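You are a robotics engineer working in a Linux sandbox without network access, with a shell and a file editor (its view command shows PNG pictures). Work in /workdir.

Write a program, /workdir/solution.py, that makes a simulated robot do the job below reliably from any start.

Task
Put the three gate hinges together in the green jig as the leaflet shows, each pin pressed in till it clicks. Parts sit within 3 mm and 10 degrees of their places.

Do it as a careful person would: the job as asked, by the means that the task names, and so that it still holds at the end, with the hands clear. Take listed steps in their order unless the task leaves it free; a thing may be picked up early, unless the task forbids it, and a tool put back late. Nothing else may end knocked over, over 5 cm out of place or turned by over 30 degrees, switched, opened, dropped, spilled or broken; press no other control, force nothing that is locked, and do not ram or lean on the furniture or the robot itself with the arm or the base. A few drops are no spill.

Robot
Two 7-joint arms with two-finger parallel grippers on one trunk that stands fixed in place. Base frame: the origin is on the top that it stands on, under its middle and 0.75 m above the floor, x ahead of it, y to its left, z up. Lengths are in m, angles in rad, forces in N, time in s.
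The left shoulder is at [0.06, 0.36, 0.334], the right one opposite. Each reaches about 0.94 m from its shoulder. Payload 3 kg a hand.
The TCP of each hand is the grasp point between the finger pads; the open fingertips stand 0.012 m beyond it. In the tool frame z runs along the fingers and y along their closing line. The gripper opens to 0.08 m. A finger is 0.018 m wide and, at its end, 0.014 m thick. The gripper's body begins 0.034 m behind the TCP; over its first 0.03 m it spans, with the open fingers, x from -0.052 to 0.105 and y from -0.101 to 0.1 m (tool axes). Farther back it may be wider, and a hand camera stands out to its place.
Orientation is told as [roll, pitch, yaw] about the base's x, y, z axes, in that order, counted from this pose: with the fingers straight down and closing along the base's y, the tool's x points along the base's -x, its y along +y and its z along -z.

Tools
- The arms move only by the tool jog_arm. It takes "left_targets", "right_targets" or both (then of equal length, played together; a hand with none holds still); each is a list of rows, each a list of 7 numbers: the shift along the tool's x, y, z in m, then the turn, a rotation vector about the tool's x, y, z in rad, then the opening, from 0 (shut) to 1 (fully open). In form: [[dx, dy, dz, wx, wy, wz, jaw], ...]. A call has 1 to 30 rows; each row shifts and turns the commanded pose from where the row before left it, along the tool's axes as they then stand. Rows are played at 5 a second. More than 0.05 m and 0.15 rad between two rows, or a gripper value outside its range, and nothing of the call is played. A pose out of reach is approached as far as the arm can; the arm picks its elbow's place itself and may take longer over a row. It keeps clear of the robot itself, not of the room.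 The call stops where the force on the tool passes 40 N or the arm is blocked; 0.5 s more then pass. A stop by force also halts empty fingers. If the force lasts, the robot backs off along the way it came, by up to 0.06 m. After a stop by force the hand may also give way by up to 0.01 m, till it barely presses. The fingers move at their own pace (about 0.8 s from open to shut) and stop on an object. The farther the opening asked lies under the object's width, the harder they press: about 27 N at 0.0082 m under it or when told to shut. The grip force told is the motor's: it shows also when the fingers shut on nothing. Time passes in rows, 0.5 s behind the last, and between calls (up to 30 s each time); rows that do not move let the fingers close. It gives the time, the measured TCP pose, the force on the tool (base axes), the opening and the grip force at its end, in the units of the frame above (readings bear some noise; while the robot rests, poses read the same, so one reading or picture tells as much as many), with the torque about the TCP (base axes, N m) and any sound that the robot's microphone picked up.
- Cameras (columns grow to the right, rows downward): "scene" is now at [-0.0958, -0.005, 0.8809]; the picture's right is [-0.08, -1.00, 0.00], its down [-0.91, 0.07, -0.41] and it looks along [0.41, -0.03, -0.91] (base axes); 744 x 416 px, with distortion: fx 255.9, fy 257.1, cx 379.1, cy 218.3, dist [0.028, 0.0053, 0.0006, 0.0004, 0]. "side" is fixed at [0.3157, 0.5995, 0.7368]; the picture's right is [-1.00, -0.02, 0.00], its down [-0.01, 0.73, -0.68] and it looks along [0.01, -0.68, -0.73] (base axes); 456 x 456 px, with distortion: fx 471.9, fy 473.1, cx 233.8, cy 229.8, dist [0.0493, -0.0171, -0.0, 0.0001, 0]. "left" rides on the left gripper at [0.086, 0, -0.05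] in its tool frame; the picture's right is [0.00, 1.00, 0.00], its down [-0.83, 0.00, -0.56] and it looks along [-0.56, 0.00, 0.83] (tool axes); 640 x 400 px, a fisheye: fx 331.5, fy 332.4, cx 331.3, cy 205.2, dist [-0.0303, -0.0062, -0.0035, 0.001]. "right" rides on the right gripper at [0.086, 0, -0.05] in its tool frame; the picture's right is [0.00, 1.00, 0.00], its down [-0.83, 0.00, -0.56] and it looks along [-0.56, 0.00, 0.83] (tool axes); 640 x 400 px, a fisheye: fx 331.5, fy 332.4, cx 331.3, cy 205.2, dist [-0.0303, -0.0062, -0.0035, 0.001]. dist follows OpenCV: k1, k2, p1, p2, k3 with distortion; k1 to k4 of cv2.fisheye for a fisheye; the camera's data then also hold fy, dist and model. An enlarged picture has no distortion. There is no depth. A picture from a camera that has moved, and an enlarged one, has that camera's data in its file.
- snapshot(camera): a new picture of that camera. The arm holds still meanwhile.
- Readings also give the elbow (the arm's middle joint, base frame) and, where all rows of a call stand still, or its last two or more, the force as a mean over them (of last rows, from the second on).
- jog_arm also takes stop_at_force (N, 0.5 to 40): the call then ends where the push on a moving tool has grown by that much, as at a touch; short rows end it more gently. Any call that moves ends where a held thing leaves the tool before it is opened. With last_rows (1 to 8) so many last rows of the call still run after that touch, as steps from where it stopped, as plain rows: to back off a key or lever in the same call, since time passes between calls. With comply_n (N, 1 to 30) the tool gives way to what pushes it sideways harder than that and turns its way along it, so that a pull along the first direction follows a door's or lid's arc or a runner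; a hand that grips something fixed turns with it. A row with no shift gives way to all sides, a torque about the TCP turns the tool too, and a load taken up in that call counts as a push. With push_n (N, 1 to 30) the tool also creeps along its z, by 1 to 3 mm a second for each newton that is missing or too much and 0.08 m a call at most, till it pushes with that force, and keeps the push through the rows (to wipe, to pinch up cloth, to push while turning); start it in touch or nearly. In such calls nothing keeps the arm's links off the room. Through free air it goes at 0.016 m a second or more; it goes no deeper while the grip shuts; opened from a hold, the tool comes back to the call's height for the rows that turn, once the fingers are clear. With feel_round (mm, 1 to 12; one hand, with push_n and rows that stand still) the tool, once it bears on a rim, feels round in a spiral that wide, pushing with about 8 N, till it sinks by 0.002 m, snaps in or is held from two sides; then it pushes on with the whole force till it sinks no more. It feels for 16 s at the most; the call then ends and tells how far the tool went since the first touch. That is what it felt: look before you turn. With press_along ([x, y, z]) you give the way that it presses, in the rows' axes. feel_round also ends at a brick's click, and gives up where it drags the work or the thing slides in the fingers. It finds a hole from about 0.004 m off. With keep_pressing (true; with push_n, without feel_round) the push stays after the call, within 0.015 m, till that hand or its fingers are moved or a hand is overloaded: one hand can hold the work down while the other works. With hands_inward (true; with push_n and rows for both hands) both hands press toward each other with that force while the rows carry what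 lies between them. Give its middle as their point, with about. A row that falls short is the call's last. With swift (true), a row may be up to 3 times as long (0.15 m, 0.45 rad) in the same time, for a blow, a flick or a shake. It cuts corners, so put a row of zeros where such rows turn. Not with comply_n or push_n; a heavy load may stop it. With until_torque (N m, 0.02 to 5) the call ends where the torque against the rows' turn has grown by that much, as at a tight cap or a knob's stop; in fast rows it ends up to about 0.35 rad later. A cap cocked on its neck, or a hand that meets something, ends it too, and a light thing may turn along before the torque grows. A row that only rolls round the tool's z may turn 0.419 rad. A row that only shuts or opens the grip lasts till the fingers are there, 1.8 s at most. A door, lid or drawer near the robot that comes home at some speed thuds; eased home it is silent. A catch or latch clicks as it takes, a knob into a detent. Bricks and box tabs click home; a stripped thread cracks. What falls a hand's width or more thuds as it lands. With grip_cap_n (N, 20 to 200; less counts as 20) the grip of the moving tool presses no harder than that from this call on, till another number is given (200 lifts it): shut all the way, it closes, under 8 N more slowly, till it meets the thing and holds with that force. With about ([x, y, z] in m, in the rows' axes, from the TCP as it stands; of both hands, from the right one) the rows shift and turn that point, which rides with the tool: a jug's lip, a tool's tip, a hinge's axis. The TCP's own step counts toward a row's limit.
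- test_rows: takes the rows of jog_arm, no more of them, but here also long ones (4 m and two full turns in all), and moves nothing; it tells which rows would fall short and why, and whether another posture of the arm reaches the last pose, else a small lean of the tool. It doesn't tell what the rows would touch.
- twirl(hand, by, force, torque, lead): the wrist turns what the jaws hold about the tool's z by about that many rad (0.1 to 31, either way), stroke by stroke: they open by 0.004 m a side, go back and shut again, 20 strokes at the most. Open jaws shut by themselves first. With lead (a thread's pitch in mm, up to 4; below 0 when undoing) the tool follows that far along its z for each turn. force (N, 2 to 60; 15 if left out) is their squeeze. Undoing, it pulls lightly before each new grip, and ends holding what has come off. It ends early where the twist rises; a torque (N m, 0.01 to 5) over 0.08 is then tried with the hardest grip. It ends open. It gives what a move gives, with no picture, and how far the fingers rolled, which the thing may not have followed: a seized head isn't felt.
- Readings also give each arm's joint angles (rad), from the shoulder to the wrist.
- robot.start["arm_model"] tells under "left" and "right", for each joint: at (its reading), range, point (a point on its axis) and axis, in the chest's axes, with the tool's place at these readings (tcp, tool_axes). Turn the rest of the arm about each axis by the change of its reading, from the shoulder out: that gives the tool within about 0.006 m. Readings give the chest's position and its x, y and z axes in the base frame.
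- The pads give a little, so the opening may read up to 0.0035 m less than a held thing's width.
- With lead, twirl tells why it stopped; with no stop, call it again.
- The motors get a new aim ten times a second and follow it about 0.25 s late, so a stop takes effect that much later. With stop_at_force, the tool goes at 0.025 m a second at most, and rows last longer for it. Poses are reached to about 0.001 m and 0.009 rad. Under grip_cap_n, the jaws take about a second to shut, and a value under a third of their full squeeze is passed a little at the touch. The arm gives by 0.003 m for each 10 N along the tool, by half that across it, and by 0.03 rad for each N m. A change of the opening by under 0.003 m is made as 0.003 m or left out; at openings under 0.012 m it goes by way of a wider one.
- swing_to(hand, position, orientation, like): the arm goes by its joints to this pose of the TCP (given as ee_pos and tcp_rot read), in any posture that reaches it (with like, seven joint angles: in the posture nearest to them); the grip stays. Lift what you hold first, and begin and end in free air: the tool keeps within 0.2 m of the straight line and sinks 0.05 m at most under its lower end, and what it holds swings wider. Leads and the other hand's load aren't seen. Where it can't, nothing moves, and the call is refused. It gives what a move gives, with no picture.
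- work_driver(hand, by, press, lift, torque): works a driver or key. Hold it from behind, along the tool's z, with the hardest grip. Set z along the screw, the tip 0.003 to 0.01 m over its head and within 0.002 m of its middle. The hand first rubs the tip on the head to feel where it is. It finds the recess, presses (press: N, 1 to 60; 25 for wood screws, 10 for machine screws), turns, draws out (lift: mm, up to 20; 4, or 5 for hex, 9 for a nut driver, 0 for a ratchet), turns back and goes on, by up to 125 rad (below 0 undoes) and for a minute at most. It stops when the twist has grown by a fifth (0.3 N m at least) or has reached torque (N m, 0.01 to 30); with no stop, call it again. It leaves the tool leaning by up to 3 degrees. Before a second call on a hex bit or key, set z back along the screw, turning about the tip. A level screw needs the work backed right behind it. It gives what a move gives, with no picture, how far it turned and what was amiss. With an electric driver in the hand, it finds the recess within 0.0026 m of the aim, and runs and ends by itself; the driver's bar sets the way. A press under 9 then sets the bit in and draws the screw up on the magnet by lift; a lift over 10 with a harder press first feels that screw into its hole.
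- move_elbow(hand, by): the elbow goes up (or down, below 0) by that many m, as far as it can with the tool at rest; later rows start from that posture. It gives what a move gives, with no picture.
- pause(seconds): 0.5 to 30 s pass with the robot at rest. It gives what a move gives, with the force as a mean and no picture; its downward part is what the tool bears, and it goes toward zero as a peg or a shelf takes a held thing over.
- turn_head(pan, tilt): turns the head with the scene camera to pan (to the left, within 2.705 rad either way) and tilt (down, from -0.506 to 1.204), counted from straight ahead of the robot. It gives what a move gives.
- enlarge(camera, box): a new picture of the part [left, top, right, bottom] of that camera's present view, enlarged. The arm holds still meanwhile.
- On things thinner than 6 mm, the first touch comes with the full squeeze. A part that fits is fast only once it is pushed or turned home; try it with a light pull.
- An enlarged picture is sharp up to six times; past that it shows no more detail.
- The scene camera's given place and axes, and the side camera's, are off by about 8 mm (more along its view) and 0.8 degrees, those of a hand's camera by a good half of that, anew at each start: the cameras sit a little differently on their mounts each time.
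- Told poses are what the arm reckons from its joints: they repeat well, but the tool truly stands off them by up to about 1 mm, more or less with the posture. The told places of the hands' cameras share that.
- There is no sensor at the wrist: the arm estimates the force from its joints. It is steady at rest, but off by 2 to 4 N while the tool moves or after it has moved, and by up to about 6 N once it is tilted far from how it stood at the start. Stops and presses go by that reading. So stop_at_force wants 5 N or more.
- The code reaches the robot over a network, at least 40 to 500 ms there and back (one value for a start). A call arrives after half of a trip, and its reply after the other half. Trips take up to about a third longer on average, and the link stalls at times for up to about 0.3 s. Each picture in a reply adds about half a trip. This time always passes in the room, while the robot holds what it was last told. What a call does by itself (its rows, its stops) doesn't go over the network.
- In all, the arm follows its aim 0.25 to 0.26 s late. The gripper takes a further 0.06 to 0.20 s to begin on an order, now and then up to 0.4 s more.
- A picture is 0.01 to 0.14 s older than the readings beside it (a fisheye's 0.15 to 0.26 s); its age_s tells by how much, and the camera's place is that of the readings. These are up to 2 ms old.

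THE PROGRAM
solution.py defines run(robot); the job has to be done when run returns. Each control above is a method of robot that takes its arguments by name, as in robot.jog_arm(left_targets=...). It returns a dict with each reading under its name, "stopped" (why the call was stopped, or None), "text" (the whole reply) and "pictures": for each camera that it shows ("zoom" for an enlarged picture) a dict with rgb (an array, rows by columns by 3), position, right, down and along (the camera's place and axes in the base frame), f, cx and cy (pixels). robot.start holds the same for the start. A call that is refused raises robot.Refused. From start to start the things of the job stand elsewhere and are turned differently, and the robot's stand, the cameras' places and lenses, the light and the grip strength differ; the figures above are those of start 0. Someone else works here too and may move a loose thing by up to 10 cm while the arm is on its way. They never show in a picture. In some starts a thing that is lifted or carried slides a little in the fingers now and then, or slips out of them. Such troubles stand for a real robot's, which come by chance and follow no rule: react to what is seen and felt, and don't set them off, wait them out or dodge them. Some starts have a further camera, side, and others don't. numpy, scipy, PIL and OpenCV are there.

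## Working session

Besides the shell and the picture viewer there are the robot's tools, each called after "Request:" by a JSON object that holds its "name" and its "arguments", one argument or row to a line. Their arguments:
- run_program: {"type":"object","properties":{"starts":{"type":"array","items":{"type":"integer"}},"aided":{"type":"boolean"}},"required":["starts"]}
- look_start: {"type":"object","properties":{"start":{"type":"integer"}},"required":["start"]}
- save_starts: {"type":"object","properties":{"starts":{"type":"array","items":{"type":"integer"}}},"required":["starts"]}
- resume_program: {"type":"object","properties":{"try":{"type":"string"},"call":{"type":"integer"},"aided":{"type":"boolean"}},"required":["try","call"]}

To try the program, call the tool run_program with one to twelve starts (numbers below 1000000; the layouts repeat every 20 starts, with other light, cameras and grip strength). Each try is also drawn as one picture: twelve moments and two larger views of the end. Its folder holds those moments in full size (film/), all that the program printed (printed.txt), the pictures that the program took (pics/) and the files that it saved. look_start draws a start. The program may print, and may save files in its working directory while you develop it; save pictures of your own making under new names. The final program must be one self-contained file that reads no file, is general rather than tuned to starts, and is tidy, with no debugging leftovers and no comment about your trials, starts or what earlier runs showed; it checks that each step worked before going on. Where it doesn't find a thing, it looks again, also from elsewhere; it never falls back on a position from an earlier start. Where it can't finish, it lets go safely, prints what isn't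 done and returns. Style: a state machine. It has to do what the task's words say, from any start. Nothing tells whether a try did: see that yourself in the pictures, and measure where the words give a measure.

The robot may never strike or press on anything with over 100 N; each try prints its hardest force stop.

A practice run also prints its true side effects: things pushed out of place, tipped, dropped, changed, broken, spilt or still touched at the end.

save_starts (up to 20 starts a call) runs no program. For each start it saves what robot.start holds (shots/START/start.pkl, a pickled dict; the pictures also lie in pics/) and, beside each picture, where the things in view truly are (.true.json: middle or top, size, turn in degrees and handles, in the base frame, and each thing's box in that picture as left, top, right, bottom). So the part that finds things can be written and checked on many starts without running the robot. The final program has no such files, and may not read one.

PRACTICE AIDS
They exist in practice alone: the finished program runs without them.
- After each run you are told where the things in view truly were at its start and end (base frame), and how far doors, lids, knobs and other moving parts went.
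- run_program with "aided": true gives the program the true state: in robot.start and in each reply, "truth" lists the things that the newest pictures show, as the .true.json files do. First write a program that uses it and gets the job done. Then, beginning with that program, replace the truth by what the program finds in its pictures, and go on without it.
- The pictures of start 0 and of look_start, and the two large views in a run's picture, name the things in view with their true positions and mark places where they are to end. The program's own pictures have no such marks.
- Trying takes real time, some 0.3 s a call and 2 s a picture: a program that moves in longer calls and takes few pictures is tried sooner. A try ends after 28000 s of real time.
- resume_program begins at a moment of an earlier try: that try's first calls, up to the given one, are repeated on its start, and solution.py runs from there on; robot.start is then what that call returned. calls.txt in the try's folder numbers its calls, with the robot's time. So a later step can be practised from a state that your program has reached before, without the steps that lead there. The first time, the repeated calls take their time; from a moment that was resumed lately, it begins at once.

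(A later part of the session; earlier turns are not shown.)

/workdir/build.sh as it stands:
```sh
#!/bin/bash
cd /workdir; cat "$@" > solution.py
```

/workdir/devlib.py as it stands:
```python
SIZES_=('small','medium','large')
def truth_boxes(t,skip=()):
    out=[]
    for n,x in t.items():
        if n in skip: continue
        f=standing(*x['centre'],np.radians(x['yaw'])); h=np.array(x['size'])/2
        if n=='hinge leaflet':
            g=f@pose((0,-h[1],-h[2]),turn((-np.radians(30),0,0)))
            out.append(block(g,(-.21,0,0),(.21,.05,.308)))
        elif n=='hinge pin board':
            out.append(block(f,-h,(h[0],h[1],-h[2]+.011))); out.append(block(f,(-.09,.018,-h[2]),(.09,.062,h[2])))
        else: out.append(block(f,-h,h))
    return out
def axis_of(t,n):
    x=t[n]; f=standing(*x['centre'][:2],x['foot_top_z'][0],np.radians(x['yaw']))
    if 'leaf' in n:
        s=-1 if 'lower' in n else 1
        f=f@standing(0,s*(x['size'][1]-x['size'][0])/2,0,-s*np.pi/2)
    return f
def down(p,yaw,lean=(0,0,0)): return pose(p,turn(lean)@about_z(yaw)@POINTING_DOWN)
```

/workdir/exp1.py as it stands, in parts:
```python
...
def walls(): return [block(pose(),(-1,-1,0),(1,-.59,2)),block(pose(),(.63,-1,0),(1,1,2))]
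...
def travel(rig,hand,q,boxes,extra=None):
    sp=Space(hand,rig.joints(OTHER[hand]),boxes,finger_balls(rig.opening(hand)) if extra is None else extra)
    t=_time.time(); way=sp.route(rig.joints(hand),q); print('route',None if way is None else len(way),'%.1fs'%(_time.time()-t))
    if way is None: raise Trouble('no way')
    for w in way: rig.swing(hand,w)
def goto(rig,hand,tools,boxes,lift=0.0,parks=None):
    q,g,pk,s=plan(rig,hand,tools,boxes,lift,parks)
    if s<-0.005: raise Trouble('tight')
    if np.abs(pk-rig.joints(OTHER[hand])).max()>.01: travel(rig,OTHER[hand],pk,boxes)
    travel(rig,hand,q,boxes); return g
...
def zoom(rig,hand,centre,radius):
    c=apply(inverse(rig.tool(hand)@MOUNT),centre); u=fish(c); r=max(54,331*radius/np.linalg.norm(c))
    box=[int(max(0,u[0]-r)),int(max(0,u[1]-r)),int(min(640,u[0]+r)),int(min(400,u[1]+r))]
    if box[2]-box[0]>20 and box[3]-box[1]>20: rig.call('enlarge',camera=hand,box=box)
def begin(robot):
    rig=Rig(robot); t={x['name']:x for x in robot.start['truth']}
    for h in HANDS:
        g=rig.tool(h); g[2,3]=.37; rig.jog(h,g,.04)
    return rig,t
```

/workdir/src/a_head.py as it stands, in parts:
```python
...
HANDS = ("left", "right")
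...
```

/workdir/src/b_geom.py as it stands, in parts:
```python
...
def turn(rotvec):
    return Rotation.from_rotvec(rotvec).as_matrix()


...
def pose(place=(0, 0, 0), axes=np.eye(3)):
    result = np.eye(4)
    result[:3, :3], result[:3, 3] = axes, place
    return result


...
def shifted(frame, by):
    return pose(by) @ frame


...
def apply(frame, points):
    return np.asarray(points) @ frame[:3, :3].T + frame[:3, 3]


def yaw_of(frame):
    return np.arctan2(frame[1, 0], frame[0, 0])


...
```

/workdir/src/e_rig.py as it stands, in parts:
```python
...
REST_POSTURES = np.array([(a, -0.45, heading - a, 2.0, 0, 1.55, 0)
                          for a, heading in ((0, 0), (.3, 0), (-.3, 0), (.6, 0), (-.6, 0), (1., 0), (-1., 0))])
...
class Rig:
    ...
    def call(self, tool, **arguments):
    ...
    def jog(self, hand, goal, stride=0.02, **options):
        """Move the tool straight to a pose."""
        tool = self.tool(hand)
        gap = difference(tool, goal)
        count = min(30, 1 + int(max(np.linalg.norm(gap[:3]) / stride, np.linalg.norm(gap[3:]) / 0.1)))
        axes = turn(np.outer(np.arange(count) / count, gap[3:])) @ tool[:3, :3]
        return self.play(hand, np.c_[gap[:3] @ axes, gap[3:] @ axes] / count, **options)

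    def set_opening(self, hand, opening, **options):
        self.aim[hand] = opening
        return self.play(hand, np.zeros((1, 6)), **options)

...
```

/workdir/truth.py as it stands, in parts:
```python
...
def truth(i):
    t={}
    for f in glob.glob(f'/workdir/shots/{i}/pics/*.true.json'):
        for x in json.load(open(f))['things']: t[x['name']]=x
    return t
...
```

View /workdir/start0/pics/000_scene.png

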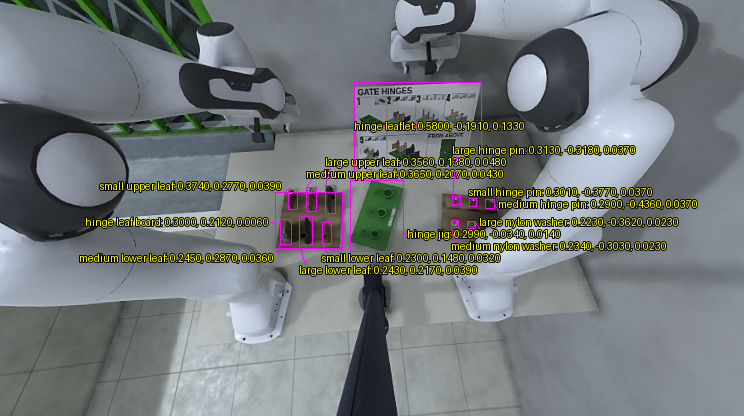

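```bash
cd /workdir && ls runs/006_start6 runs/006_start6/pics pics && cat runs/006_start6/printed.txt | cut -c1-220 | head -60; cat mont.py truth.py cam0.py reach.py
```

```text
pics:
scenes0.png
scenes1.png
scenes2.png
scenes3.png
z.png

runs/006_start6:
calls.txt
film
film.png
log.pkl
pics
printed.txt
solution.py

runs/006_start6/pics:
000_left.json
000_left.png
000_right.json
000_right.png
000_scene.json
000_scene.png
000_side.json
000_side.png
009_right.json
009_right.png
010_zoom.json
010_zoom.png
011_zoom.json
011_zoom.png
012_zoom.json
012_zoom.png
015_right.json
015_right.png
016_zoom.json
016_zoom.png
018_right.json
018_right.png
019_zoom.json
019_zoom.png
020_zoom.json
020_zoom.png
021_zoom.json
021_zoom.png
024_right.json
024_right.png
025_zoom.json
025_zoom.png
028_right.json
028_right.png
029_zoom.json
029_zoom.png
030_zoom.json
030_zoom.png
031_zoom.json
031_zoom.png
034_right.json
034_right.png
035_zoom.json
035_zoom.png
  [1] 1s jog_arm l  p[0.5179, 0.2159, 0.3698] r[0.0, 0.0, -0.005] F[-1.1, -0.5, -1.2] w0.0801 
  [2] 2s jog_arm r  p[0.4881, -0.1991, 0.3702] r[0.0, 0.0, 0.0] F[-0.7, 0.3, -1.2] w0.0801 
route 2 0.1s
  [3] 3s swing_to l  p[0.4921, 0.2498, 0.4371] r[0.011, 0.091, -0.192] F[0.8, -2.0, -2.0] w0.0801 dq 0.01 
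  [4] 4s swing_to l  p[0.4755, 0.3604, 0.5418] r[-0.002, -0.042, 0.002] F[2.0, -2.0, -2.3] w0.0801 dq 0.01 
route 1 0.0s
  [5] 7s swing_to r  p[0.4761, -0.3591, 0.5419] r[0.002, -0.042, -0.002] F[-0.7, 0.4, -0.4] w0.0801 dq 0.00 
plan cost 0.24 slack 0.022 [ 1.93 -0.32 -1.05  2.91 -0.64  0.48 -2.88] park [ 0.01 -0.45 -0.01  2.   -0.    1.55  0.  ]
route 1 0.0s
  [6] 12s swing_to r  p[0.2253, -0.073, 0.1301] r[0.002, 0.002, -1.918] F[-0.7, -0.3, -0.6] w0.0801 dq 0.04 
plan cost 0.16 slack 0.022 [ 1.82 -0.4  -0.92  2.91 -0.61  0.57  1.82] park [ 0.01 -0.45 -0.01  2.   -0.    1.55  0.  ]
route 1 0.0s
  [11] 20s swing_to r  p[0.2253, -0.0729, 0.1497] r[0.002, 0.0, -0.346] F[0.4, 0.4, -2.1] w0.0801 dq 0.09 
plan cost 0.11 slack 0.022 [ 1.95 -0.33 -1.07  2.91 -0.65  0.49  0.28] park [ 0.01 -0.45 -0.01  2.   -0.    1.55  0.  ]
route 1 0.0s
  [14] 23s swing_to r  p[0.2249, -0.073, 0.1295] r[-0.003, -0.004, 1.224] F[-0.7, 0.6, -1.0] w0.0801 dq 0.05 
plan cost 0.10 slack 0.021 [ 1.81 -0.39 -0.91  2.91 -0.6   0.56 -1.33] park [ 0.01 -0.45 -0.01  2.   -0.    1.55  0.  ]
route 1 0.0s
  [19] 27s swing_to r  p[0.2249, -0.0732, 0.1498] r[0.0, -0.004, 2.793] F[0.1, 1.2, -2.1] w0.0801 dq 0.05 
plan cost 0.23 slack 0.022 [ 0.01 -0.24  1.21  2.91  0.62  0.38  1.75] park [ 0.01 -0.45 -0.01  2.   -0.    1.55  0.  ]
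route 1 0.0s
  [22] 32s swing_to r  p[0.2251, -0.073, 0.1098] r[0.003, 0.002, -1.136] F[-0.3, 0.1, -0.9] w0.0801 dq 0.05 
plan cost 0.13 slack 0.022 [-0.01 -0.24  1.23  2.91  0.64  0.39 -1.4 ] park [ 0.01 -0.45 -0.01  2.   -0.    1.55  0.  ]
route 1 0.0s
  [27] 38s swing_to r  p[0.2252, -0.0727, 0.1099] r[0.003, 0.002, 2.004] F[0.1, 0.7, -0.6] w0.0801 dq 0.06 
plan cost 4.98 slack -0.026 [ 1.44  0.51  0.01  1.97 -0.01  0.66 -1.59] park [ 0.3  -0.45 -0.3   2.    0.    1.55  0.  ]
real time 43 s
Traceback (most recent call last):
  File "solution.py", line 486, in run
    try: _run(spy)
         ~~~~^^^^^
  File "solution.py", line 441, in run
    g=goto(rig,h,[down((f[0,3],f[1,3],.049),yaw_of(f)+np.pi)],boxes if 0 else b2,.06,REST_POSTURES)
  File "solution.py", line 413, in goto
    if s<-0.005: raise Trouble('tight')
                 ^^^^^^^^^^^^^^^^^^^^^^
<run_path>.Trouble: tight
import sys
from PIL import Image, ImageDraw
def mont(fs,out,cols=2,scale=1.0):
    ims=[Image.open(f).convert('RGB') for f in fs]
    w=int(max(i.width for i in ims)*scale);h=int(max(i.height for i in ims)*scale)
    W=Image.new('RGB',(w*cols,h*((len(ims)+cols-1)//cols)))
    for j,(im,f) in enumerate(zip(ims,fs)):
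        if scale!=1: im=im.resize((int(im.width*scale),int(im.height*scale)),Image.LANCZOS)
        ImageDraw.Draw(im).text((2,2),f.split('/')[-1] if 'runs' not in f else f.split('/')[1]+' '+f.split('/')[-1],fill=(255,255,0))
        W.paste(im,((j%cols)*w,(j//cols)*h))
    W.save(out)
if __name__=='__main__':
    mont(sys.argv[4:],sys.argv[1],int(sys.argv[2]),float(sys.argv[3]))
import json,glob,pickle,numpy as np
def truth(i):
    t={}
    for f in glob.glob(f'/workdir/shots/{i}/pics/*.true.json'):
        for x in json.load(open(f))['things']: t[x['name']]=x
    return t
def start(i): return pickle.load(open(f'/workdir/shots/{i}/start.pkl','rb'))
import numpy as np, cv2
def proj(p,X):
    Rm=np.array([p['right'],p['down'],p['along']]); c=(np.asarray(X)-p['position'])@Rm.T
    if p.get('model')=='fisheye':
        r=np.hypot(c[...,0],c[...,1])+1e-12; th=np.arctan2(r,c[...,2]); k=p['dist']; d=th*(1+k[0]*th**2+k[1]*th**4+k[2]*th**6+k[3]*th**8)/r
        x,y=c[...,0]*d,c[...,1]*d
    else:
        x,y=c[...,0]/c[...,2],c[...,1]/c[...,2]
        if 'dist' in p:
            k=p['dist'];r2=x*x+y*y;d=1+k[0]*r2+k[1]*r2*r2
            x,y=x*d+2*k[2]*x*y+k[3]*(r2+2*x*x),y*d+k[2]*(r2+2*y*y)+2*k[3]*x*y
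    return np.stack([x*p['f']+p['cx'],y*p.get('fy',p['f'])+p['cy']],-1)
from core import *
exec(open('devlib.py').read())
from truth import *
import time
np.set_printoptions(precision=2,suppress=True,linewidth=200)
def parks(h):
    return [np.array([a,-0.5,-a*0.0,2.2,0,1.4,0]) for a in (-0.3,0.0,0.3)]+[np.array([a,-0.45,b-a,2.0,0,1.5,0]) for a in (-1,-.6,-.3,.3,.6,1.0) for b in (0.0,-.5)]
for i in [6,15,19,3,0,13]:
    t=truth(i)
    for n in t:
        if not('lower' in n or 'washer' in n or 'hinge pin' in n) or 'board' in n: continue
        f=axis_of(t,n); z=t[n]['foot_top_z'][1]-(0.011 if 'washer' not in n else 0.0)
        r=min(np.linalg.norm(f[:2,3]-ARM_FOOT[h][:2]) for h in HANDS)
        if r>0.235: continue
        skip=[n]+([m for m in t if 'hinge pin' in m and 'board' not in m] if 'washer' in n else [])
        boxes=truth_boxes(t,skip); res=[]
        yaws=yaw_of(f)+np.pi+np.radians([-30,0,30]) if 'leaf' in n else np.arange(12)*np.pi/6
        for h in HANDS:
          for lean in (0,10,20):
            Q=[];G=[]
            for yaw in yaws:
                for d in (np.arange(8)*np.pi/4 if lean else [0]):
                    g=down((f[0,3],f[1,3],z),yaw,np.radians(lean)*np.array([np.cos(d),np.sin(d),0])); q=postures(h,g,36); q=q[(joint_room(q)>.04)&(np.abs(q[:,0])<2.2)]
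                    Q.append(q);G+=[shifted(g,(0,0,.06))]*len(q)
            Q=np.concatenate(Q); best=(-1,None)
            if len(Q):
              for pk in parks(OTHER[h])[::(1 if np.linalg.norm(f[:2,3]-ARM_FOOT[h][:2])>.4 else 99)]:
                sp=Space(h,pk,boxes,finger_balls(.04)); s=sp.slack(Q,False); k=np.argsort(-s)[:40]
                tr=glide(h,Q[k],np.array(G)[k]); s2=sp.slack(tr.reshape(-1,7),False).reshape(len(k),-1).min(1)
                s2=np.where(np.abs(np.diff(tr,axis=1)).max((1,2))>.25,-1,s2)
                if s2.max()>best[0]: best=(s2.max(),Q[k][s2.argmax()],pk[0])
            res.append('%s%d:%4.0f'%(h[0],lean,max(best[0],-.099)*1000))
        print(i,'%-20s r=%.3f'%(n,r),' '.join(res),flush=True)
```

```bash
cd /workdir && d=runs/006_start6/pics; python3 mont.py pics/z.png 3 0.7 $d/010_zoom.png $d/011_zoom.png $d/012_zoom.png $d/016_zoom.png $d/020_zoom.png $d/030_zoom.png
```

```text
(no output)
```

View /workdir/pics/z.png

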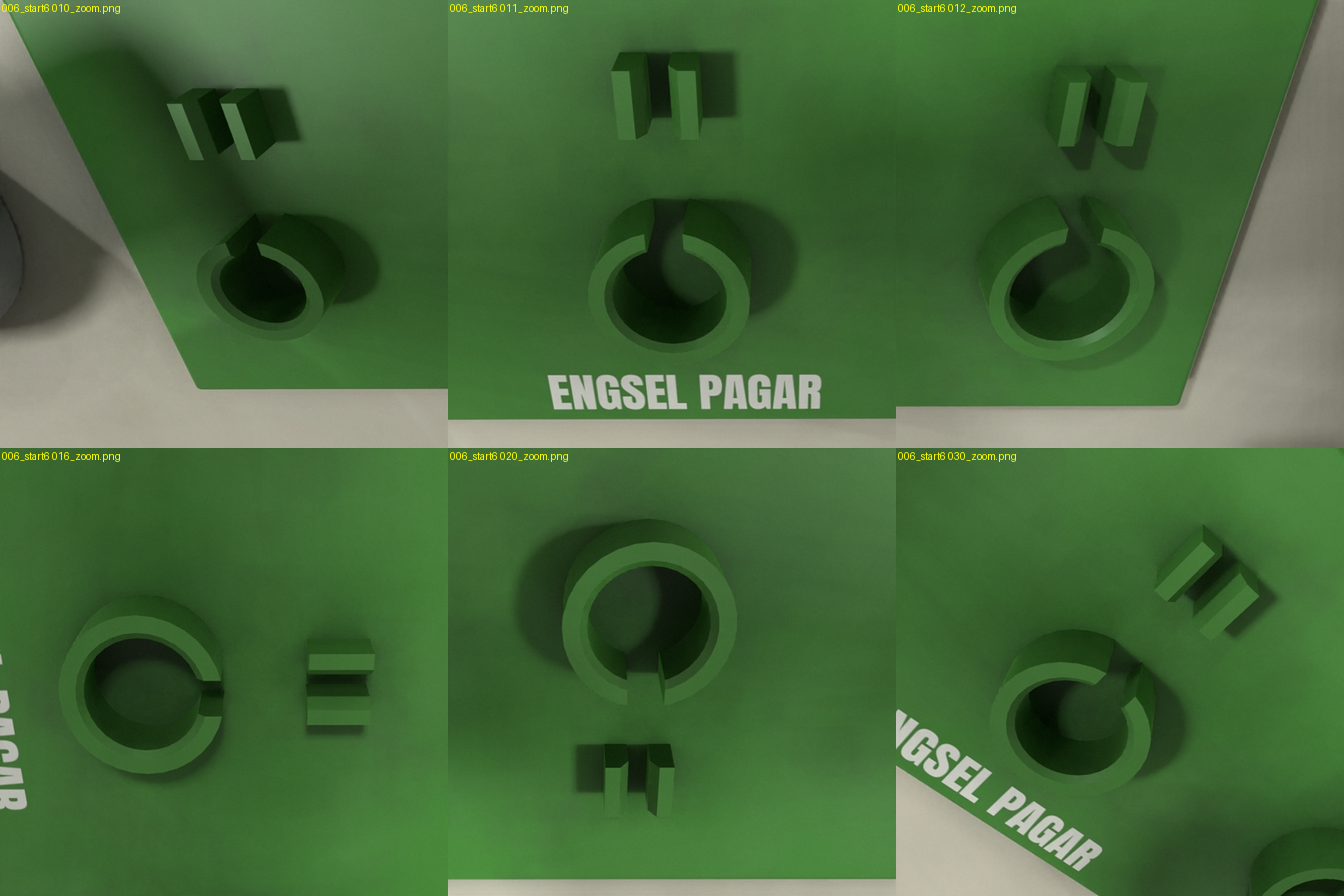

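```bash
cd /workdir && cat > exp2run.py <<'EOF'
def run(robot):
    rig,t=begin(robot); boxes=truth_boxes(t)+walls()
    for h in HANDS: travel(rig,h,REST_POSTURES[0],boxes)
    J=axis_of(t,'hinge jig'); jy=yaw_of(J)
    for h in ('right',):
      for k,(dy,z) in enumerate([(-90,.13),(0,.15),(90,.13),(180,.15)]):
        try: goto(rig,h,[down((J[0,3],J[1,3],z),jy+np.radians(dy))],boxes)
        except Trouble as e: print(e); continue
        rig.call('snapshot',camera=h)
        for sx in ((-.085,0,.085) if k in (0,2) else (0,)): zoom(rig,h,apply(J,(sx,0,.02)),.045)
    h='right'
    for n,z,lean,off in [('medium lower leaf',.049,0,0),('small upper leaf',.042,0,0),('large upper leaf',.056,0,0.003),('medium hinge pin',.052,0,.003),('large nylon washer',.029,0,0),('small nylon washer',.029,12,0)]:
        print('=====',n)
        f=axis_of(t,n); b2=truth_boxes(t,[n]+(['hinge pin board'] if 'washer' in n else []))+walls()
        yaws=yaw_of(f)+np.pi+np.radians([-30,30]) if 'leaf' in n else np.arange(12)*np.pi/6
        tools=[down((f[0,3],f[1,3],z),yaw)@pose((off,0,0),turn((0,s*np.radians(lean),0))) for yaw in yaws for s in ((-1,1) if lean else (0,))]
        try: g=goto(rig,h,tools,b2,.06,REST_POSTURES)
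        except Trouble as e: print(e); continue
        c=apply(f,(.02 if 'leaf' in n else 0,0,t[n]['size'][2]*.6)); r=.05 if 'leaf' in n else .025
        rig.set_opening(h,.045); rig.call('snapshot',camera=h); zoom(rig,h,c,r); zoom(rig,h,apply(f,(0,0,t[n]['size'][2]*.9)),.02)
        rig.jog(h,g,.01,stop_at_force=8); zoom(rig,h,c,r)
        rig.set_opening(h,0); zoom(rig,h,c,r)
        rig.jog(h,shifted(g,(0,0,.045)),.01); rig.call('pause',seconds=1); rig.call('snapshot',camera=h); zoom(rig,h,c+(0,0,.04),r); zoom(rig,h,apply(f,(0,0,.045+t[n]['size'][2]*.5)),.025)
        rig.jog(h,shifted(g,(0,0,-.002)),.01,stop_at_force=6); rig.set_opening(h,.045); rig.jog(h,shifted(g,(0,0,.06)),.02)
    travel(rig,h,REST_POSTURES[0],boxes)
EOF
./build.sh src/[a-e]_*.py devlib.py exp1.py exp2run.py harness.py; python3 -c "
from truth import *
for n,x in truth(0).items(): print(n,x)
import json; print(json.load(open('runs/006_start6/pics/010_zoom.json')))
import pickle; L=pickle.load(open('runs/006_start6/log.pkl','rb'))
for n,k,r in L[6:9]:
    print(n,k); print({a:b for a,b in r.items() if a not in('pictures','text','truth')}); print({c:{a:b for a,b in p.items() if a!='rgb'} for c,p in r['pictures'].items()})
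"
```

```text
hinge jig {'name': 'hinge jig', 'centre': [0.299, -0.034, 0.014], 'size': [0.26, 0.13, 0.028], 'yaw': -21.0, 'tilt': 0, 'foot_top_z': [0.0, 0.028], 'box': [-16, -119, 154, 114]}
small lower leaf {'name': 'small lower leaf', 'centre': [0.23, 0.148, 0.032], 'size': [0.021, 0.063, 0.042], 'yaw': -95.0, 'tilt': 0, 'foot_top_z': [0.011, 0.053], 'box': [164, -131, 189, -115]}
small nylon washer {'name': 'small nylon washer', 'centre': [0.211, -0.421, 0.023], 'size': [0.02, 0.021, 0.005], 'yaw': -101.0, 'tilt': 0, 'foot_top_z': [0.02, 0.025]}
small upper leaf {'name': 'small upper leaf', 'centre': [0.374, 0.277, 0.039], 'size': [0.021, 0.063, 0.056], 'yaw': -95.0, 'tilt': 0, 'foot_top_z': [0.011, 0.067], 'box': [309, -85, 340, -6]}
medium lower leaf {'name': 'medium lower leaf', 'centre': [0.245, 0.287, 0.036], 'size': [0.024, 0.073, 0.049], 'yaw': -95.0, 'tilt': 0, 'foot_top_z': [0.011, 0.06], 'box': [334, -152, 344, -128]}
medium nylon washer {'name': 'medium nylon washer', 'centre': [0.234, -0.303, 0.023], 'size': [0.023, 0.024, 0.005], 'yaw': -101.0, 'tilt': 0, 'foot_top_z': [0.02, 0.025]}
medium upper leaf {'name': 'medium upper leaf', 'centre': [0.365, 0.207, 0.043], 'size': [0.024, 0.073, 0.065], 'yaw': -95.0, 'tilt': 0, 'foot_top_z': [0.011, 0.076], 'box': [201, -100, 271, 1]}
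large lower leaf {'name': 'large lower leaf', 'centre': [0.243, 0.217, 0.039], 'size': [0.027, 0.083, 0.056], 'yaw': -95.0, 'tilt': 0, 'foot_top_z': [0.011, 0.067], 'box': [219, -147, 265, -114]}
large nylon washer {'name': 'large nylon washer', 'centre': [0.223, -0.362, 0.023], 'size': [0.026, 0.027, 0.005], 'yaw': -101.0, 'tilt': 0, 'foot_top_z': [0.02, 0.025]}
large upper leaf {'name': 'large upper leaf', 'centre': [0.356, 0.138, 0.048], 'size': [0.027, 0.083, 0.073], 'yaw': -95.0, 'tilt': 0, 'foot_top_z': [0.011, 0.084], 'box': [91, -109, 216, 27]}
small hinge pin {'name': 'small hinge pin', 'centre': [0.301, -0.377, 0.037], 'size': [0.012, 0.012, 0.052], 'yaw': -11.0, 'tilt': 0, 'foot_top_z': [0.011, 0.063]}
medium hinge pin {'name': 'medium hinge pin', 'centre': [0.29, -0.436, 0.037], 'size': [0.014, 0.014, 0.052], 'yaw': -11.0, 'tilt': 0, 'foot_top_z': [0.011, 0.063]}
large hinge pin {'name': 'large hinge pin', 'centre': [0.313, -0.318, 0.037], 'size': [0.016, 0.016, 0.052], 'yaw': -11.0, 'tilt': 0, 'foot_top_z': [0.011, 0.063]}
hinge leaflet {'name': 'hinge leaflet', 'centre': [0.58, -0.191, 0.133], 'size': [0.42, 0.193, 0.265], 'yaw': -92.0, 'tilt': 0, 'foot_top_z': [0.0, 0.265], 'box': [-20, 90, 179, 459]}
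hinge leaf board {'name': 'hinge leaf board', 'centre': [0.3, 0.212, 0.006], 'size': [0.22, 0.22, 0.011], 'yaw': -95.0, 'tilt': 0, 'foot_top_z': [0.0, 0.011], 'box': [64, -148, 426, 57]}
{'position': [0.2558, 0.0085, 0.181], 'right': [0.9406, -0.3394, 0.0011], 'down': [-0.2817, -0.7787, 0.5606], 'along': [-0.1893, -0.5276, -0.8282], 'f': 1010.2, 'cx': 953.0, 'cy': 408.8, 'age_s': 0.207}
swing_to {'hand': 'right', 'position': [0.22499999999999992, -0.07300000000000008, 0.12999999999999995], 'orientation': [0.0, 0.0, -1.919862177193762], 'like': [1.9340779392628218, -0.3244534209028075, -1.0526923849631817, 2.909211521499372, -0.6400826130740237, 0.48217117683482813, -2.875359550561797]}
{'stopped': None, 'time_s': 12.1, 'left_ee_pos': [0.4754, 0.3598, 0.5419], 'left_tcp_rot': [0.0, -0.04, 0.0], 'left_force': [2.4, -0.2, -1.5], 'left_moment': [0.14, 0.21, -0.08], 'left_gripper_width': 0.0801, 'left_grip_force': 0.1, 'left_joint angles': [0.014, -0.45, -0.009, 2.0, -0.005, 1.552, 0.005], 'left_elbow': [-0.0031, 0.3619, 0.654], 'right_ee_pos': [0.2253, -0.073, 0.1301], 'right_tcp_rot': [0.002, 0.002, -1.918], 'right_force': [-0.7, -0.3, -0.6], 'right_moment': [0.12, -0.14, 0.12], 'right_gripper_width': 0.0801, 'right_grip_force': 0.2, 'right_joint angles': [1.901, -0.311, -1.014, 2.913, -0.611, 0.471, -2.899], 'right_elbow': [0.144, -0.389, 0.648], 'chest position': [-0.0001, -0.0001, 0.3341], 'chest axes': [[1.0, 0.0, 0.0], [0.0, 1.0, 0.0], [0.0, 0.0, 1.0]]}
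{}
snapshot {'camera': 'right'}
{'stopped': None, 'taken': ''}
{'right': {'position': array([0.2558, 0.0085, 0.181 ]), 'right': array([ 0.9407, -0.3394,  0.0011]), 'down': array([-0.2816, -0.7787,  0.5605]), 'along': array([-0.1893, -0.5276, -0.8282]), 'f': 331.5, 'cx': 331.3, 'cy': 205.2, 'fy': 332.4, 'dist': array([-0.0303, -0.0062, -0.0035,  0.001 ]), 'model': 'fisheye', 'age_s': 0.204}}
enlarge {'camera': 'right', 'box': [92, 113, 232, 254]}
{'stopped': None, '3.05 times; it has an f, cx and cy of its own': ''}
{'zoom': {'position': array([0.2558, 0.0085, 0.181 ]), 'right': array([ 0.9406, -0.3394,  0.0011]), 'down': array([-0.2817, -0.7787,  0.5606]), 'along': array([-0.1893, -0.5276, -0.8282]), 'f': 1010.2, 'cx': 953.0, 'cy': 408.8, 'age_s': 0.207}}
```

Request:
{"name": "run_program", "arguments": {
  "starts": [0],
  "aided": true
}}

```text
start 0: the program ran to its end; ended at 146 s after 95 calls; force stops 0; side effects: none; picture: runs/007_start0/film.png
truly, at the start (base frame, m): hinge jig middle [0.299, -0.034, 0.014], turned -21.0 degrees; small lower leaf middle [0.23, 0.148, 0.032], turned -95.0 degrees; small nylon washer middle [0.211, -0.421, 0.023], turned -101.0 degrees; small upper leaf middle [0.374, 0.277, 0.039], turned -95.0 degrees; medium lower leaf middle [0.245, 0.287, 0.036], turned -95.0 degrees; medium nylon washer middle [0.234, -0.303, 0.023], turned -101.0 degrees; medium upper leaf middle [0.365, 0.207, 0.043], turned -95.0 degrees; large lower leaf middle [0.243, 0.217, 0.039], turned -95.0 degrees; large nylon washer middle [0.223, -0.362, 0.023], turned -101.0 degrees; large upper leaf middle [0.356, 0.138, 0.048], turned -95.0 degrees; small hinge pin middle [0.301, -0.377, 0.037], turned -11.0 degrees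; medium hinge pin middle [0.29, -0.436, 0.037], turned -11.0 degrees; large hinge pin middle [0.313, -0.318, 0.037], turned -11.0 degrees; hinge leaflet middle [0.58, -0.191, 0.133], turned -92.0 degrees; hinge leaf board middle [0.3, 0.212, 0.006], turned -95.0 degrees
truly, at the end (base frame, m): hinge jig middle [0.299, -0.034, 0.014], turned -21.0 degrees; small lower leaf middle [0.23, 0.148, 0.032], turned -95.0 degrees; small nylon washer middle [0.211, -0.421, 0.023], turned -101.0 degrees; small upper leaf middle [0.375, 0.277, 0.039], turned -95.0 degrees; medium lower leaf middle [0.246, 0.287, 0.036], turned -94.0 degrees; medium nylon washer middle [0.234, -0.303, 0.023], turned -101.0 degrees; medium upper leaf middle [0.365, 0.207, 0.043], turned -95.0 degrees; large lower leaf middle [0.243, 0.217, 0.039], turned -95.0 degrees; large nylon washer middle [0.223, -0.362, 0.023], turned -101.0 degrees; large upper leaf middle [0.356, 0.138, 0.048], turned -93.0 degrees; small hinge pin middle [0.301, -0.377, 0.037], turned -11.0 degrees; medium hinge pin middle [0.29, -0.436, 0.037], turned -10.0 degrees; large hinge pin middle [0.313, -0.318, 0.037], turned -11.0 degrees
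  [71] 103s jog_arm r  p[0.3815, 0.1376, 0.0567] r[0.002, -0.004, -0.607] F[0.5, -0.1, -0.4] w0.0448 
  [72] 105s jog_arm r  p[0.3816, 0.1362, 0.1158] r[-0.002, 0.005, -0.607] F[0.3, 0.8, -1.4] w0.0448 
===== medium hinge pin
plan cost 0.54 slack 0.024 [-1.38  0.18  1.19  2.69  2.73 -0.42  1.23] park [ 0.   -0.44 -0.    1.99  0.    1.56 -0.  ]
route 2 0.2s
  [73] 109s swing_to r  p[0.4631, -0.2158, 0.1415] r[-0.253, 0.541, -2.681] F[2.2, 0.4, -1.0] w0.0448 dq 0.14 
  [74] 112s swing_to r  p[0.2912, -0.4388, 0.1121] r[-0.002, 0.005, 2.091] F[2.0, -0.3, -1.1] w0.0448 dq 0.04 
  [75] 113s jog_arm r  p[0.2915, -0.4387, 0.1121] r[-0.001, 0.005, 2.094] F[2.0, -0.3, -0.9] w0.0448 
  [79] 118s jog_arm r {'stop_at_force': 8} p[0.2912, -0.4387, 0.0521] r[0.006, -0.001, 2.093] F[-0.1, -0.7, 0.7] w0.0448 
  [81] 120s jog_arm r  p[0.2913, -0.4384, 0.0523] r[0.002, -0.005, 2.094] F[0.6, -1.4, -0.3] w0.0138 
  [83] 122s jog_arm r  p[0.2915, -0.4386, 0.0964] r[0.002, -0.005, 2.094] F[0.5, -1.5, -1.7] w0.0138 
  [84] 124s pause r {'seconds': 1} p[0.2914, -0.4385, 0.0962] r[0.002, -0.005, 2.094] F[0.6, -1.1, -1.7] w0.0138 
  [88] 129s jog_arm r {'stop_at_force': 6} p[0.292, -0.4394, 0.052] r[0.0, 0.005, 2.093] F[1.1, -0.3, 0.3] w0.0138 stopped in row 5 (right hand): the force on the tool changed by as much as was asked; the commanded pose now lies on the row's line, as far along as the tool got
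  [89] 130s jog_arm r  p[0.292, -0.4394, 0.0519] r[-0.002, 0.005, 2.093] F[1.1, -0.4, -0.1] w0.0447 
  [90] 132s jog_arm r  p[0.2906, -0.4382, 0.1117] r[0.003, 0.0, 2.096] F[0.4, -0.9, -1.5] w0.0447 
===== large nylon washer
plan cost 6.97 slack -0.032 [-1.64  0.05  1.72  2.92  2.94 -0.24  0.28] park [ 0.   -0.44 -0.    1.99  0.    1.56 -0.  ]
tight
===== small nylon washer
plan cost 1.58 slack 0.009 [-0.18  0.13  0.13  2.84  2.78 -0.38 -3.37] park [ 0.   -0.44 -0.    1.99  0.    1.56 -0.  ]
route 2 0.1s
  [91] 139s swing_to r  p[0.251, -0.4532, 0.1185] r[-0.236, -0.058, -0.478] F[0.0, -1.2, -2.0] w0.0447 dq 0.22 
  [92] swing_to REFUSED it found no way there; nothing moved
swing_to was refused: it found no way there; nothing moved
route 2 0.1s
  [93] 143s swing_to r  p[0.5588, -0.2032, 0.3605] r[0.48, -0.318, 0.248] F[1.7, -0.1, -2.5] w0.0447 dq 0.02 
  [94] 144s swing_to r  p[0.5117, -0.215, 0.4095] r[0.229, -0.028, 0.319] F[1.3, 0.8, -1.6] w0.0447 dq 0.01 
  [95] 146s swing_to r  p[0.4755, -0.3601, 0.5415] r[0.002, -0.04, 0.004] F[0.3, -1.0, -0.8] w0.0447 dq 0.01 
real time 163 s
```

```bash
cd /workdir && sed -n '/=====/,$p' runs/007_start0/printed.txt | cut -c1-150 | head -45; ls runs/007_start0/pics/*.png | xargs -n1 basename | tr '\n' ' '
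```

```text
===== medium lower leaf
plan cost 1.05 slack 0.012 [ 0.66  0.85  0.79  1.69 -0.74  0.92 -0.78] park [ 0.   -0.44 -0.    1.99  0.    1.56 -0.  ]
route 1 0.0s
  [21] 37s swing_to r  p[0.2206, 0.2891, 0.1087] r[0.003, 0.0, 2.532] F[1.3, 0.2, -0.5] w0.08 dq 0.01 
  [22] 39s jog_arm r  p[0.2209, 0.2889, 0.1088] r[0.002, 0.0, 2.534] F[1.3, 0.1, -0.7] w0.045 
  [26] 44s jog_arm r {'stop_at_force': 8} p[0.22, 0.2896, 0.049] r[0.002, 0.0, 2.534] F[0.5, 0.7, 0.4] w0.045 
  [28] 46s jog_arm r  p[0.22, 0.2895, 0.049] r[0.001, 0.0, 2.525] F[0.2, 0.5, 0.8] w0.0234 
  [30] 48s jog_arm r  p[0.2209, 0.289, 0.0942] r[0.001, -0.002, 2.532] F[0.3, -0.9, -4.8] w0.0234 
  [31] 50s pause r {'seconds': 1} p[0.2206, 0.2891, 0.0939] r[0.001, -0.002, 2.534] F[0.7, -0.6, -4.7] w0.0234 
  [35] 55s jog_arm r {'stop_at_force': 6} p[0.2202, 0.2895, 0.0492] r[-0.002, 0.005, 2.534] F[0.1, -0.3, -1.8] w0.0234 stopped in row 5 (right hand): 
  [36] 56s jog_arm r  p[0.2203, 0.2896, 0.0495] r[-0.002, 0.003, 2.534] F[0.4, -0.3, 0.5] w0.0454 
  [37] 58s jog_arm r  p[0.2212, 0.2885, 0.1085] r[-0.004, -0.002, 2.527] F[2.1, -1.1, -1.2] w0.0454 
===== small upper leaf
plan cost 2.02 slack 0.001 [ 1.07  0.8   0.02  1.48 -0.02  0.87  0.66] park [ 0.   -0.44 -0.    1.99  0.    1.56 -0.  ]
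route 2 0.1s
  [38] 60s swing_to r  p[0.3324, 0.2955, 0.1427] r[0.043, -0.036, 1.024] F[0.1, -0.7, -0.6] w0.0454 dq 0.01 
  [39] 62s swing_to r  p[0.395, 0.2751, 0.1023] r[0.005, 0.002, 0.431] F[-0.9, 0.1, -1.1] w0.0454 dq 0.01 
  [40] 63s jog_arm r  p[0.3948, 0.275, 0.1018] r[0.005, 0.002, 0.434] F[-0.7, -0.1, -0.7] w0.0454 
  [44] 68s jog_arm r {'stop_at_force': 8} p[0.3946, 0.2749, 0.0424] r[-0.007, -0.002, 0.435] F[0.4, -0.5, -1.3] w0.0454 
  [46] 70s jog_arm r  p[0.3946, 0.2748, 0.0422] r[-0.007, -0.002, 0.435] F[0.6, 0.0, -1.3] w0.021 
  [48] 72s jog_arm r  p[0.3951, 0.2754, 0.0865] r[-0.004, 0.003, 0.443] F[-0.1, 0.0, -2.7] w0.021 
  [49] 74s pause r {'seconds': 1} p[0.3955, 0.2754, 0.087] r[-0.002, 0.003, 0.443] F[0.1, -0.1, -2.5] w0.021 
  [53] 79s jog_arm r {'stop_at_force': 6} p[0.3952, 0.2751, 0.0421] r[0.005, 0.0, 0.435] F[1.2, -0.7, -0.8] w0.0209 stopped in row 5 (right hand): the
  [54] 81s jog_arm r  p[0.3953, 0.2752, 0.0419] r[0.005, 0.0, 0.435] F[1.0, -0.8, 0.5] w0.0449 
  [55] 82s jog_arm r  p[0.3946, 0.275, 0.1017] r[-0.002, 0.002, 0.435] F[0.1, 1.0, -1.0] w0.0449 
===== large upper leaf
plan cost 0.91 slack 0.012 [ 0.97  0.44  0.03  2.06 -0.02  0.63  1.62] park [ 0.   -0.44 -0.    1.99  0.    1.56 -0.  ]
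route 1 0.0s
  [56] 85s swing_to r  p[0.3815, 0.137, 0.1157] r[0.0, 0.004, -0.609] F[1.4, 0.3, -0.8] w0.0449 dq 0.01 
  [57] 86s jog_arm r  p[0.3816, 0.1372, 0.1156] r[-0.002, 0.004, -0.606] F[1.4, 0.3, -0.8] w0.0449 
  [61] 91s jog_arm r {'stop_at_force': 8} p[0.3815, 0.1371, 0.0567] r[0.002, -0.002, -0.613] F[0.2, 0.1, 1.2] w0.0449 
  [63] 93s jog_arm r  p[0.3811, 0.1371, 0.0566] r[0.0, -0.002, -0.616] F[0.6, 0.3, 1.3] w0.0269 
  [65] 95s jog_arm r  p[0.3814, 0.1375, 0.1014] r[0.002, -0.002, -0.614] F[0.8, -0.3, -4.7] w0.0269 
  [66] 97s pause r {'seconds': 1} p[0.3816, 0.1376, 0.1013] r[0.002, -0.002, -0.614] F[0.5, -0.3, -4.7] w0.0269 
  [70] 102s jog_arm r {'stop_at_force': 6} p[0.3815, 0.1375, 0.0566] r[0.0, -0.004, -0.605] F[1.0, -0.2, -3.0] w0.0268 stopped in row 5 (right hand): 
  [71] 103s jog_arm r  p[0.3815, 0.1376, 0.0567] r[0.002, -0.004, -0.607] F[0.5, -0.1, -0.4] w0.0448 
  [72] 105s jog_arm r  p[0.3816, 0.1362, 0.1158] r[-0.002, 0.005, -0.607] F[0.3, 0.8, -1.4] w0.0448 
===== medium hinge pin
plan cost 0.54 slack 0.024 [-1.38  0.18  1.19  2.69  2.73 -0.42  1.23] park [ 0.   -0.44 -0.    1.99  0.    1.56 -0.  ]
route 2 0.2s
  [73] 109s swing_to r  p[0.4631, -0.2158, 0.1415] r[-0.253, 0.541, -2.681] F[2.2, 0.4, -1.0] w0.0448 dq 0.14 
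  [74] 112s swing_to r  p[0.2912, -0.4388, 0.1121] r[-0.002, 0.005, 2.091] F[2.0, -0.3, -1.1] w0.0448 dq 0.04 
  [75] 113s jog_arm r  p[0.2915, -0.4387, 0.1121] r[-0.001, 0.005, 2.094] F[2.0, -0.3, -0.9] w0.0448 
  [79] 118s jog_arm r {'stop_at_force': 8} p[0.2912, -0.4387, 0.0521] r[0.006, -0.001, 2.093] F[-0.1, -0.7, 0.7] w0.0448 
  [81] 120s jog_arm r  p[0.2913, -0.4384, 0.0523] r[0.002, -0.005, 2.094] F[0.6, -1.4, -0.3] w0.0138 
000_left.png 000_right.png 000_scene.png 000_side.png 008_right.png 009_zoom.png 010_zoom.png 011_zoom.png 014_right.png 015_zoom.png 017_right.png 018_zoom.png 020_zoom.png 021_zoom.png 023_right.png 024_zoom.png 028_right.png 029_zoom.png 031_zoom.png 033_zoom.png 036_zoom.png 039_right.png 040_zoom.png 042_zoom.png 051_right.png 052_zoom.png 053_zoom.png 056_zoom.png 058_zoom.png 062_right.png 063_zoom.png 064_zoom.png 072_right.png 073_zoom.png 074_zoom.png 076_zoom.png 079_zoom.png 083_right.png 084_zoom.png 085_zoom.png 094_right.png 095_zoom.png 096_zoom.png 099_zoom.png 101_zoom.png 105_right.png 106_zoom.png 107_zoom.png 
```

```bash
cd /workdir && d=runs/007_start0/pics; python3 mont.py pics/z.png 4 0.62 $d/040_zoom.png $d/042_zoom.png $d/052_zoom.png $d/063_zoom.png $d/073_zoom.png $d/076_zoom.png $d/079_zoom.png $d/084_zoom.png $d/095_zoom.png $d/099_zoom.png $d/101_zoom.png $d/106_zoom.png
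```

```text
(no output)
```

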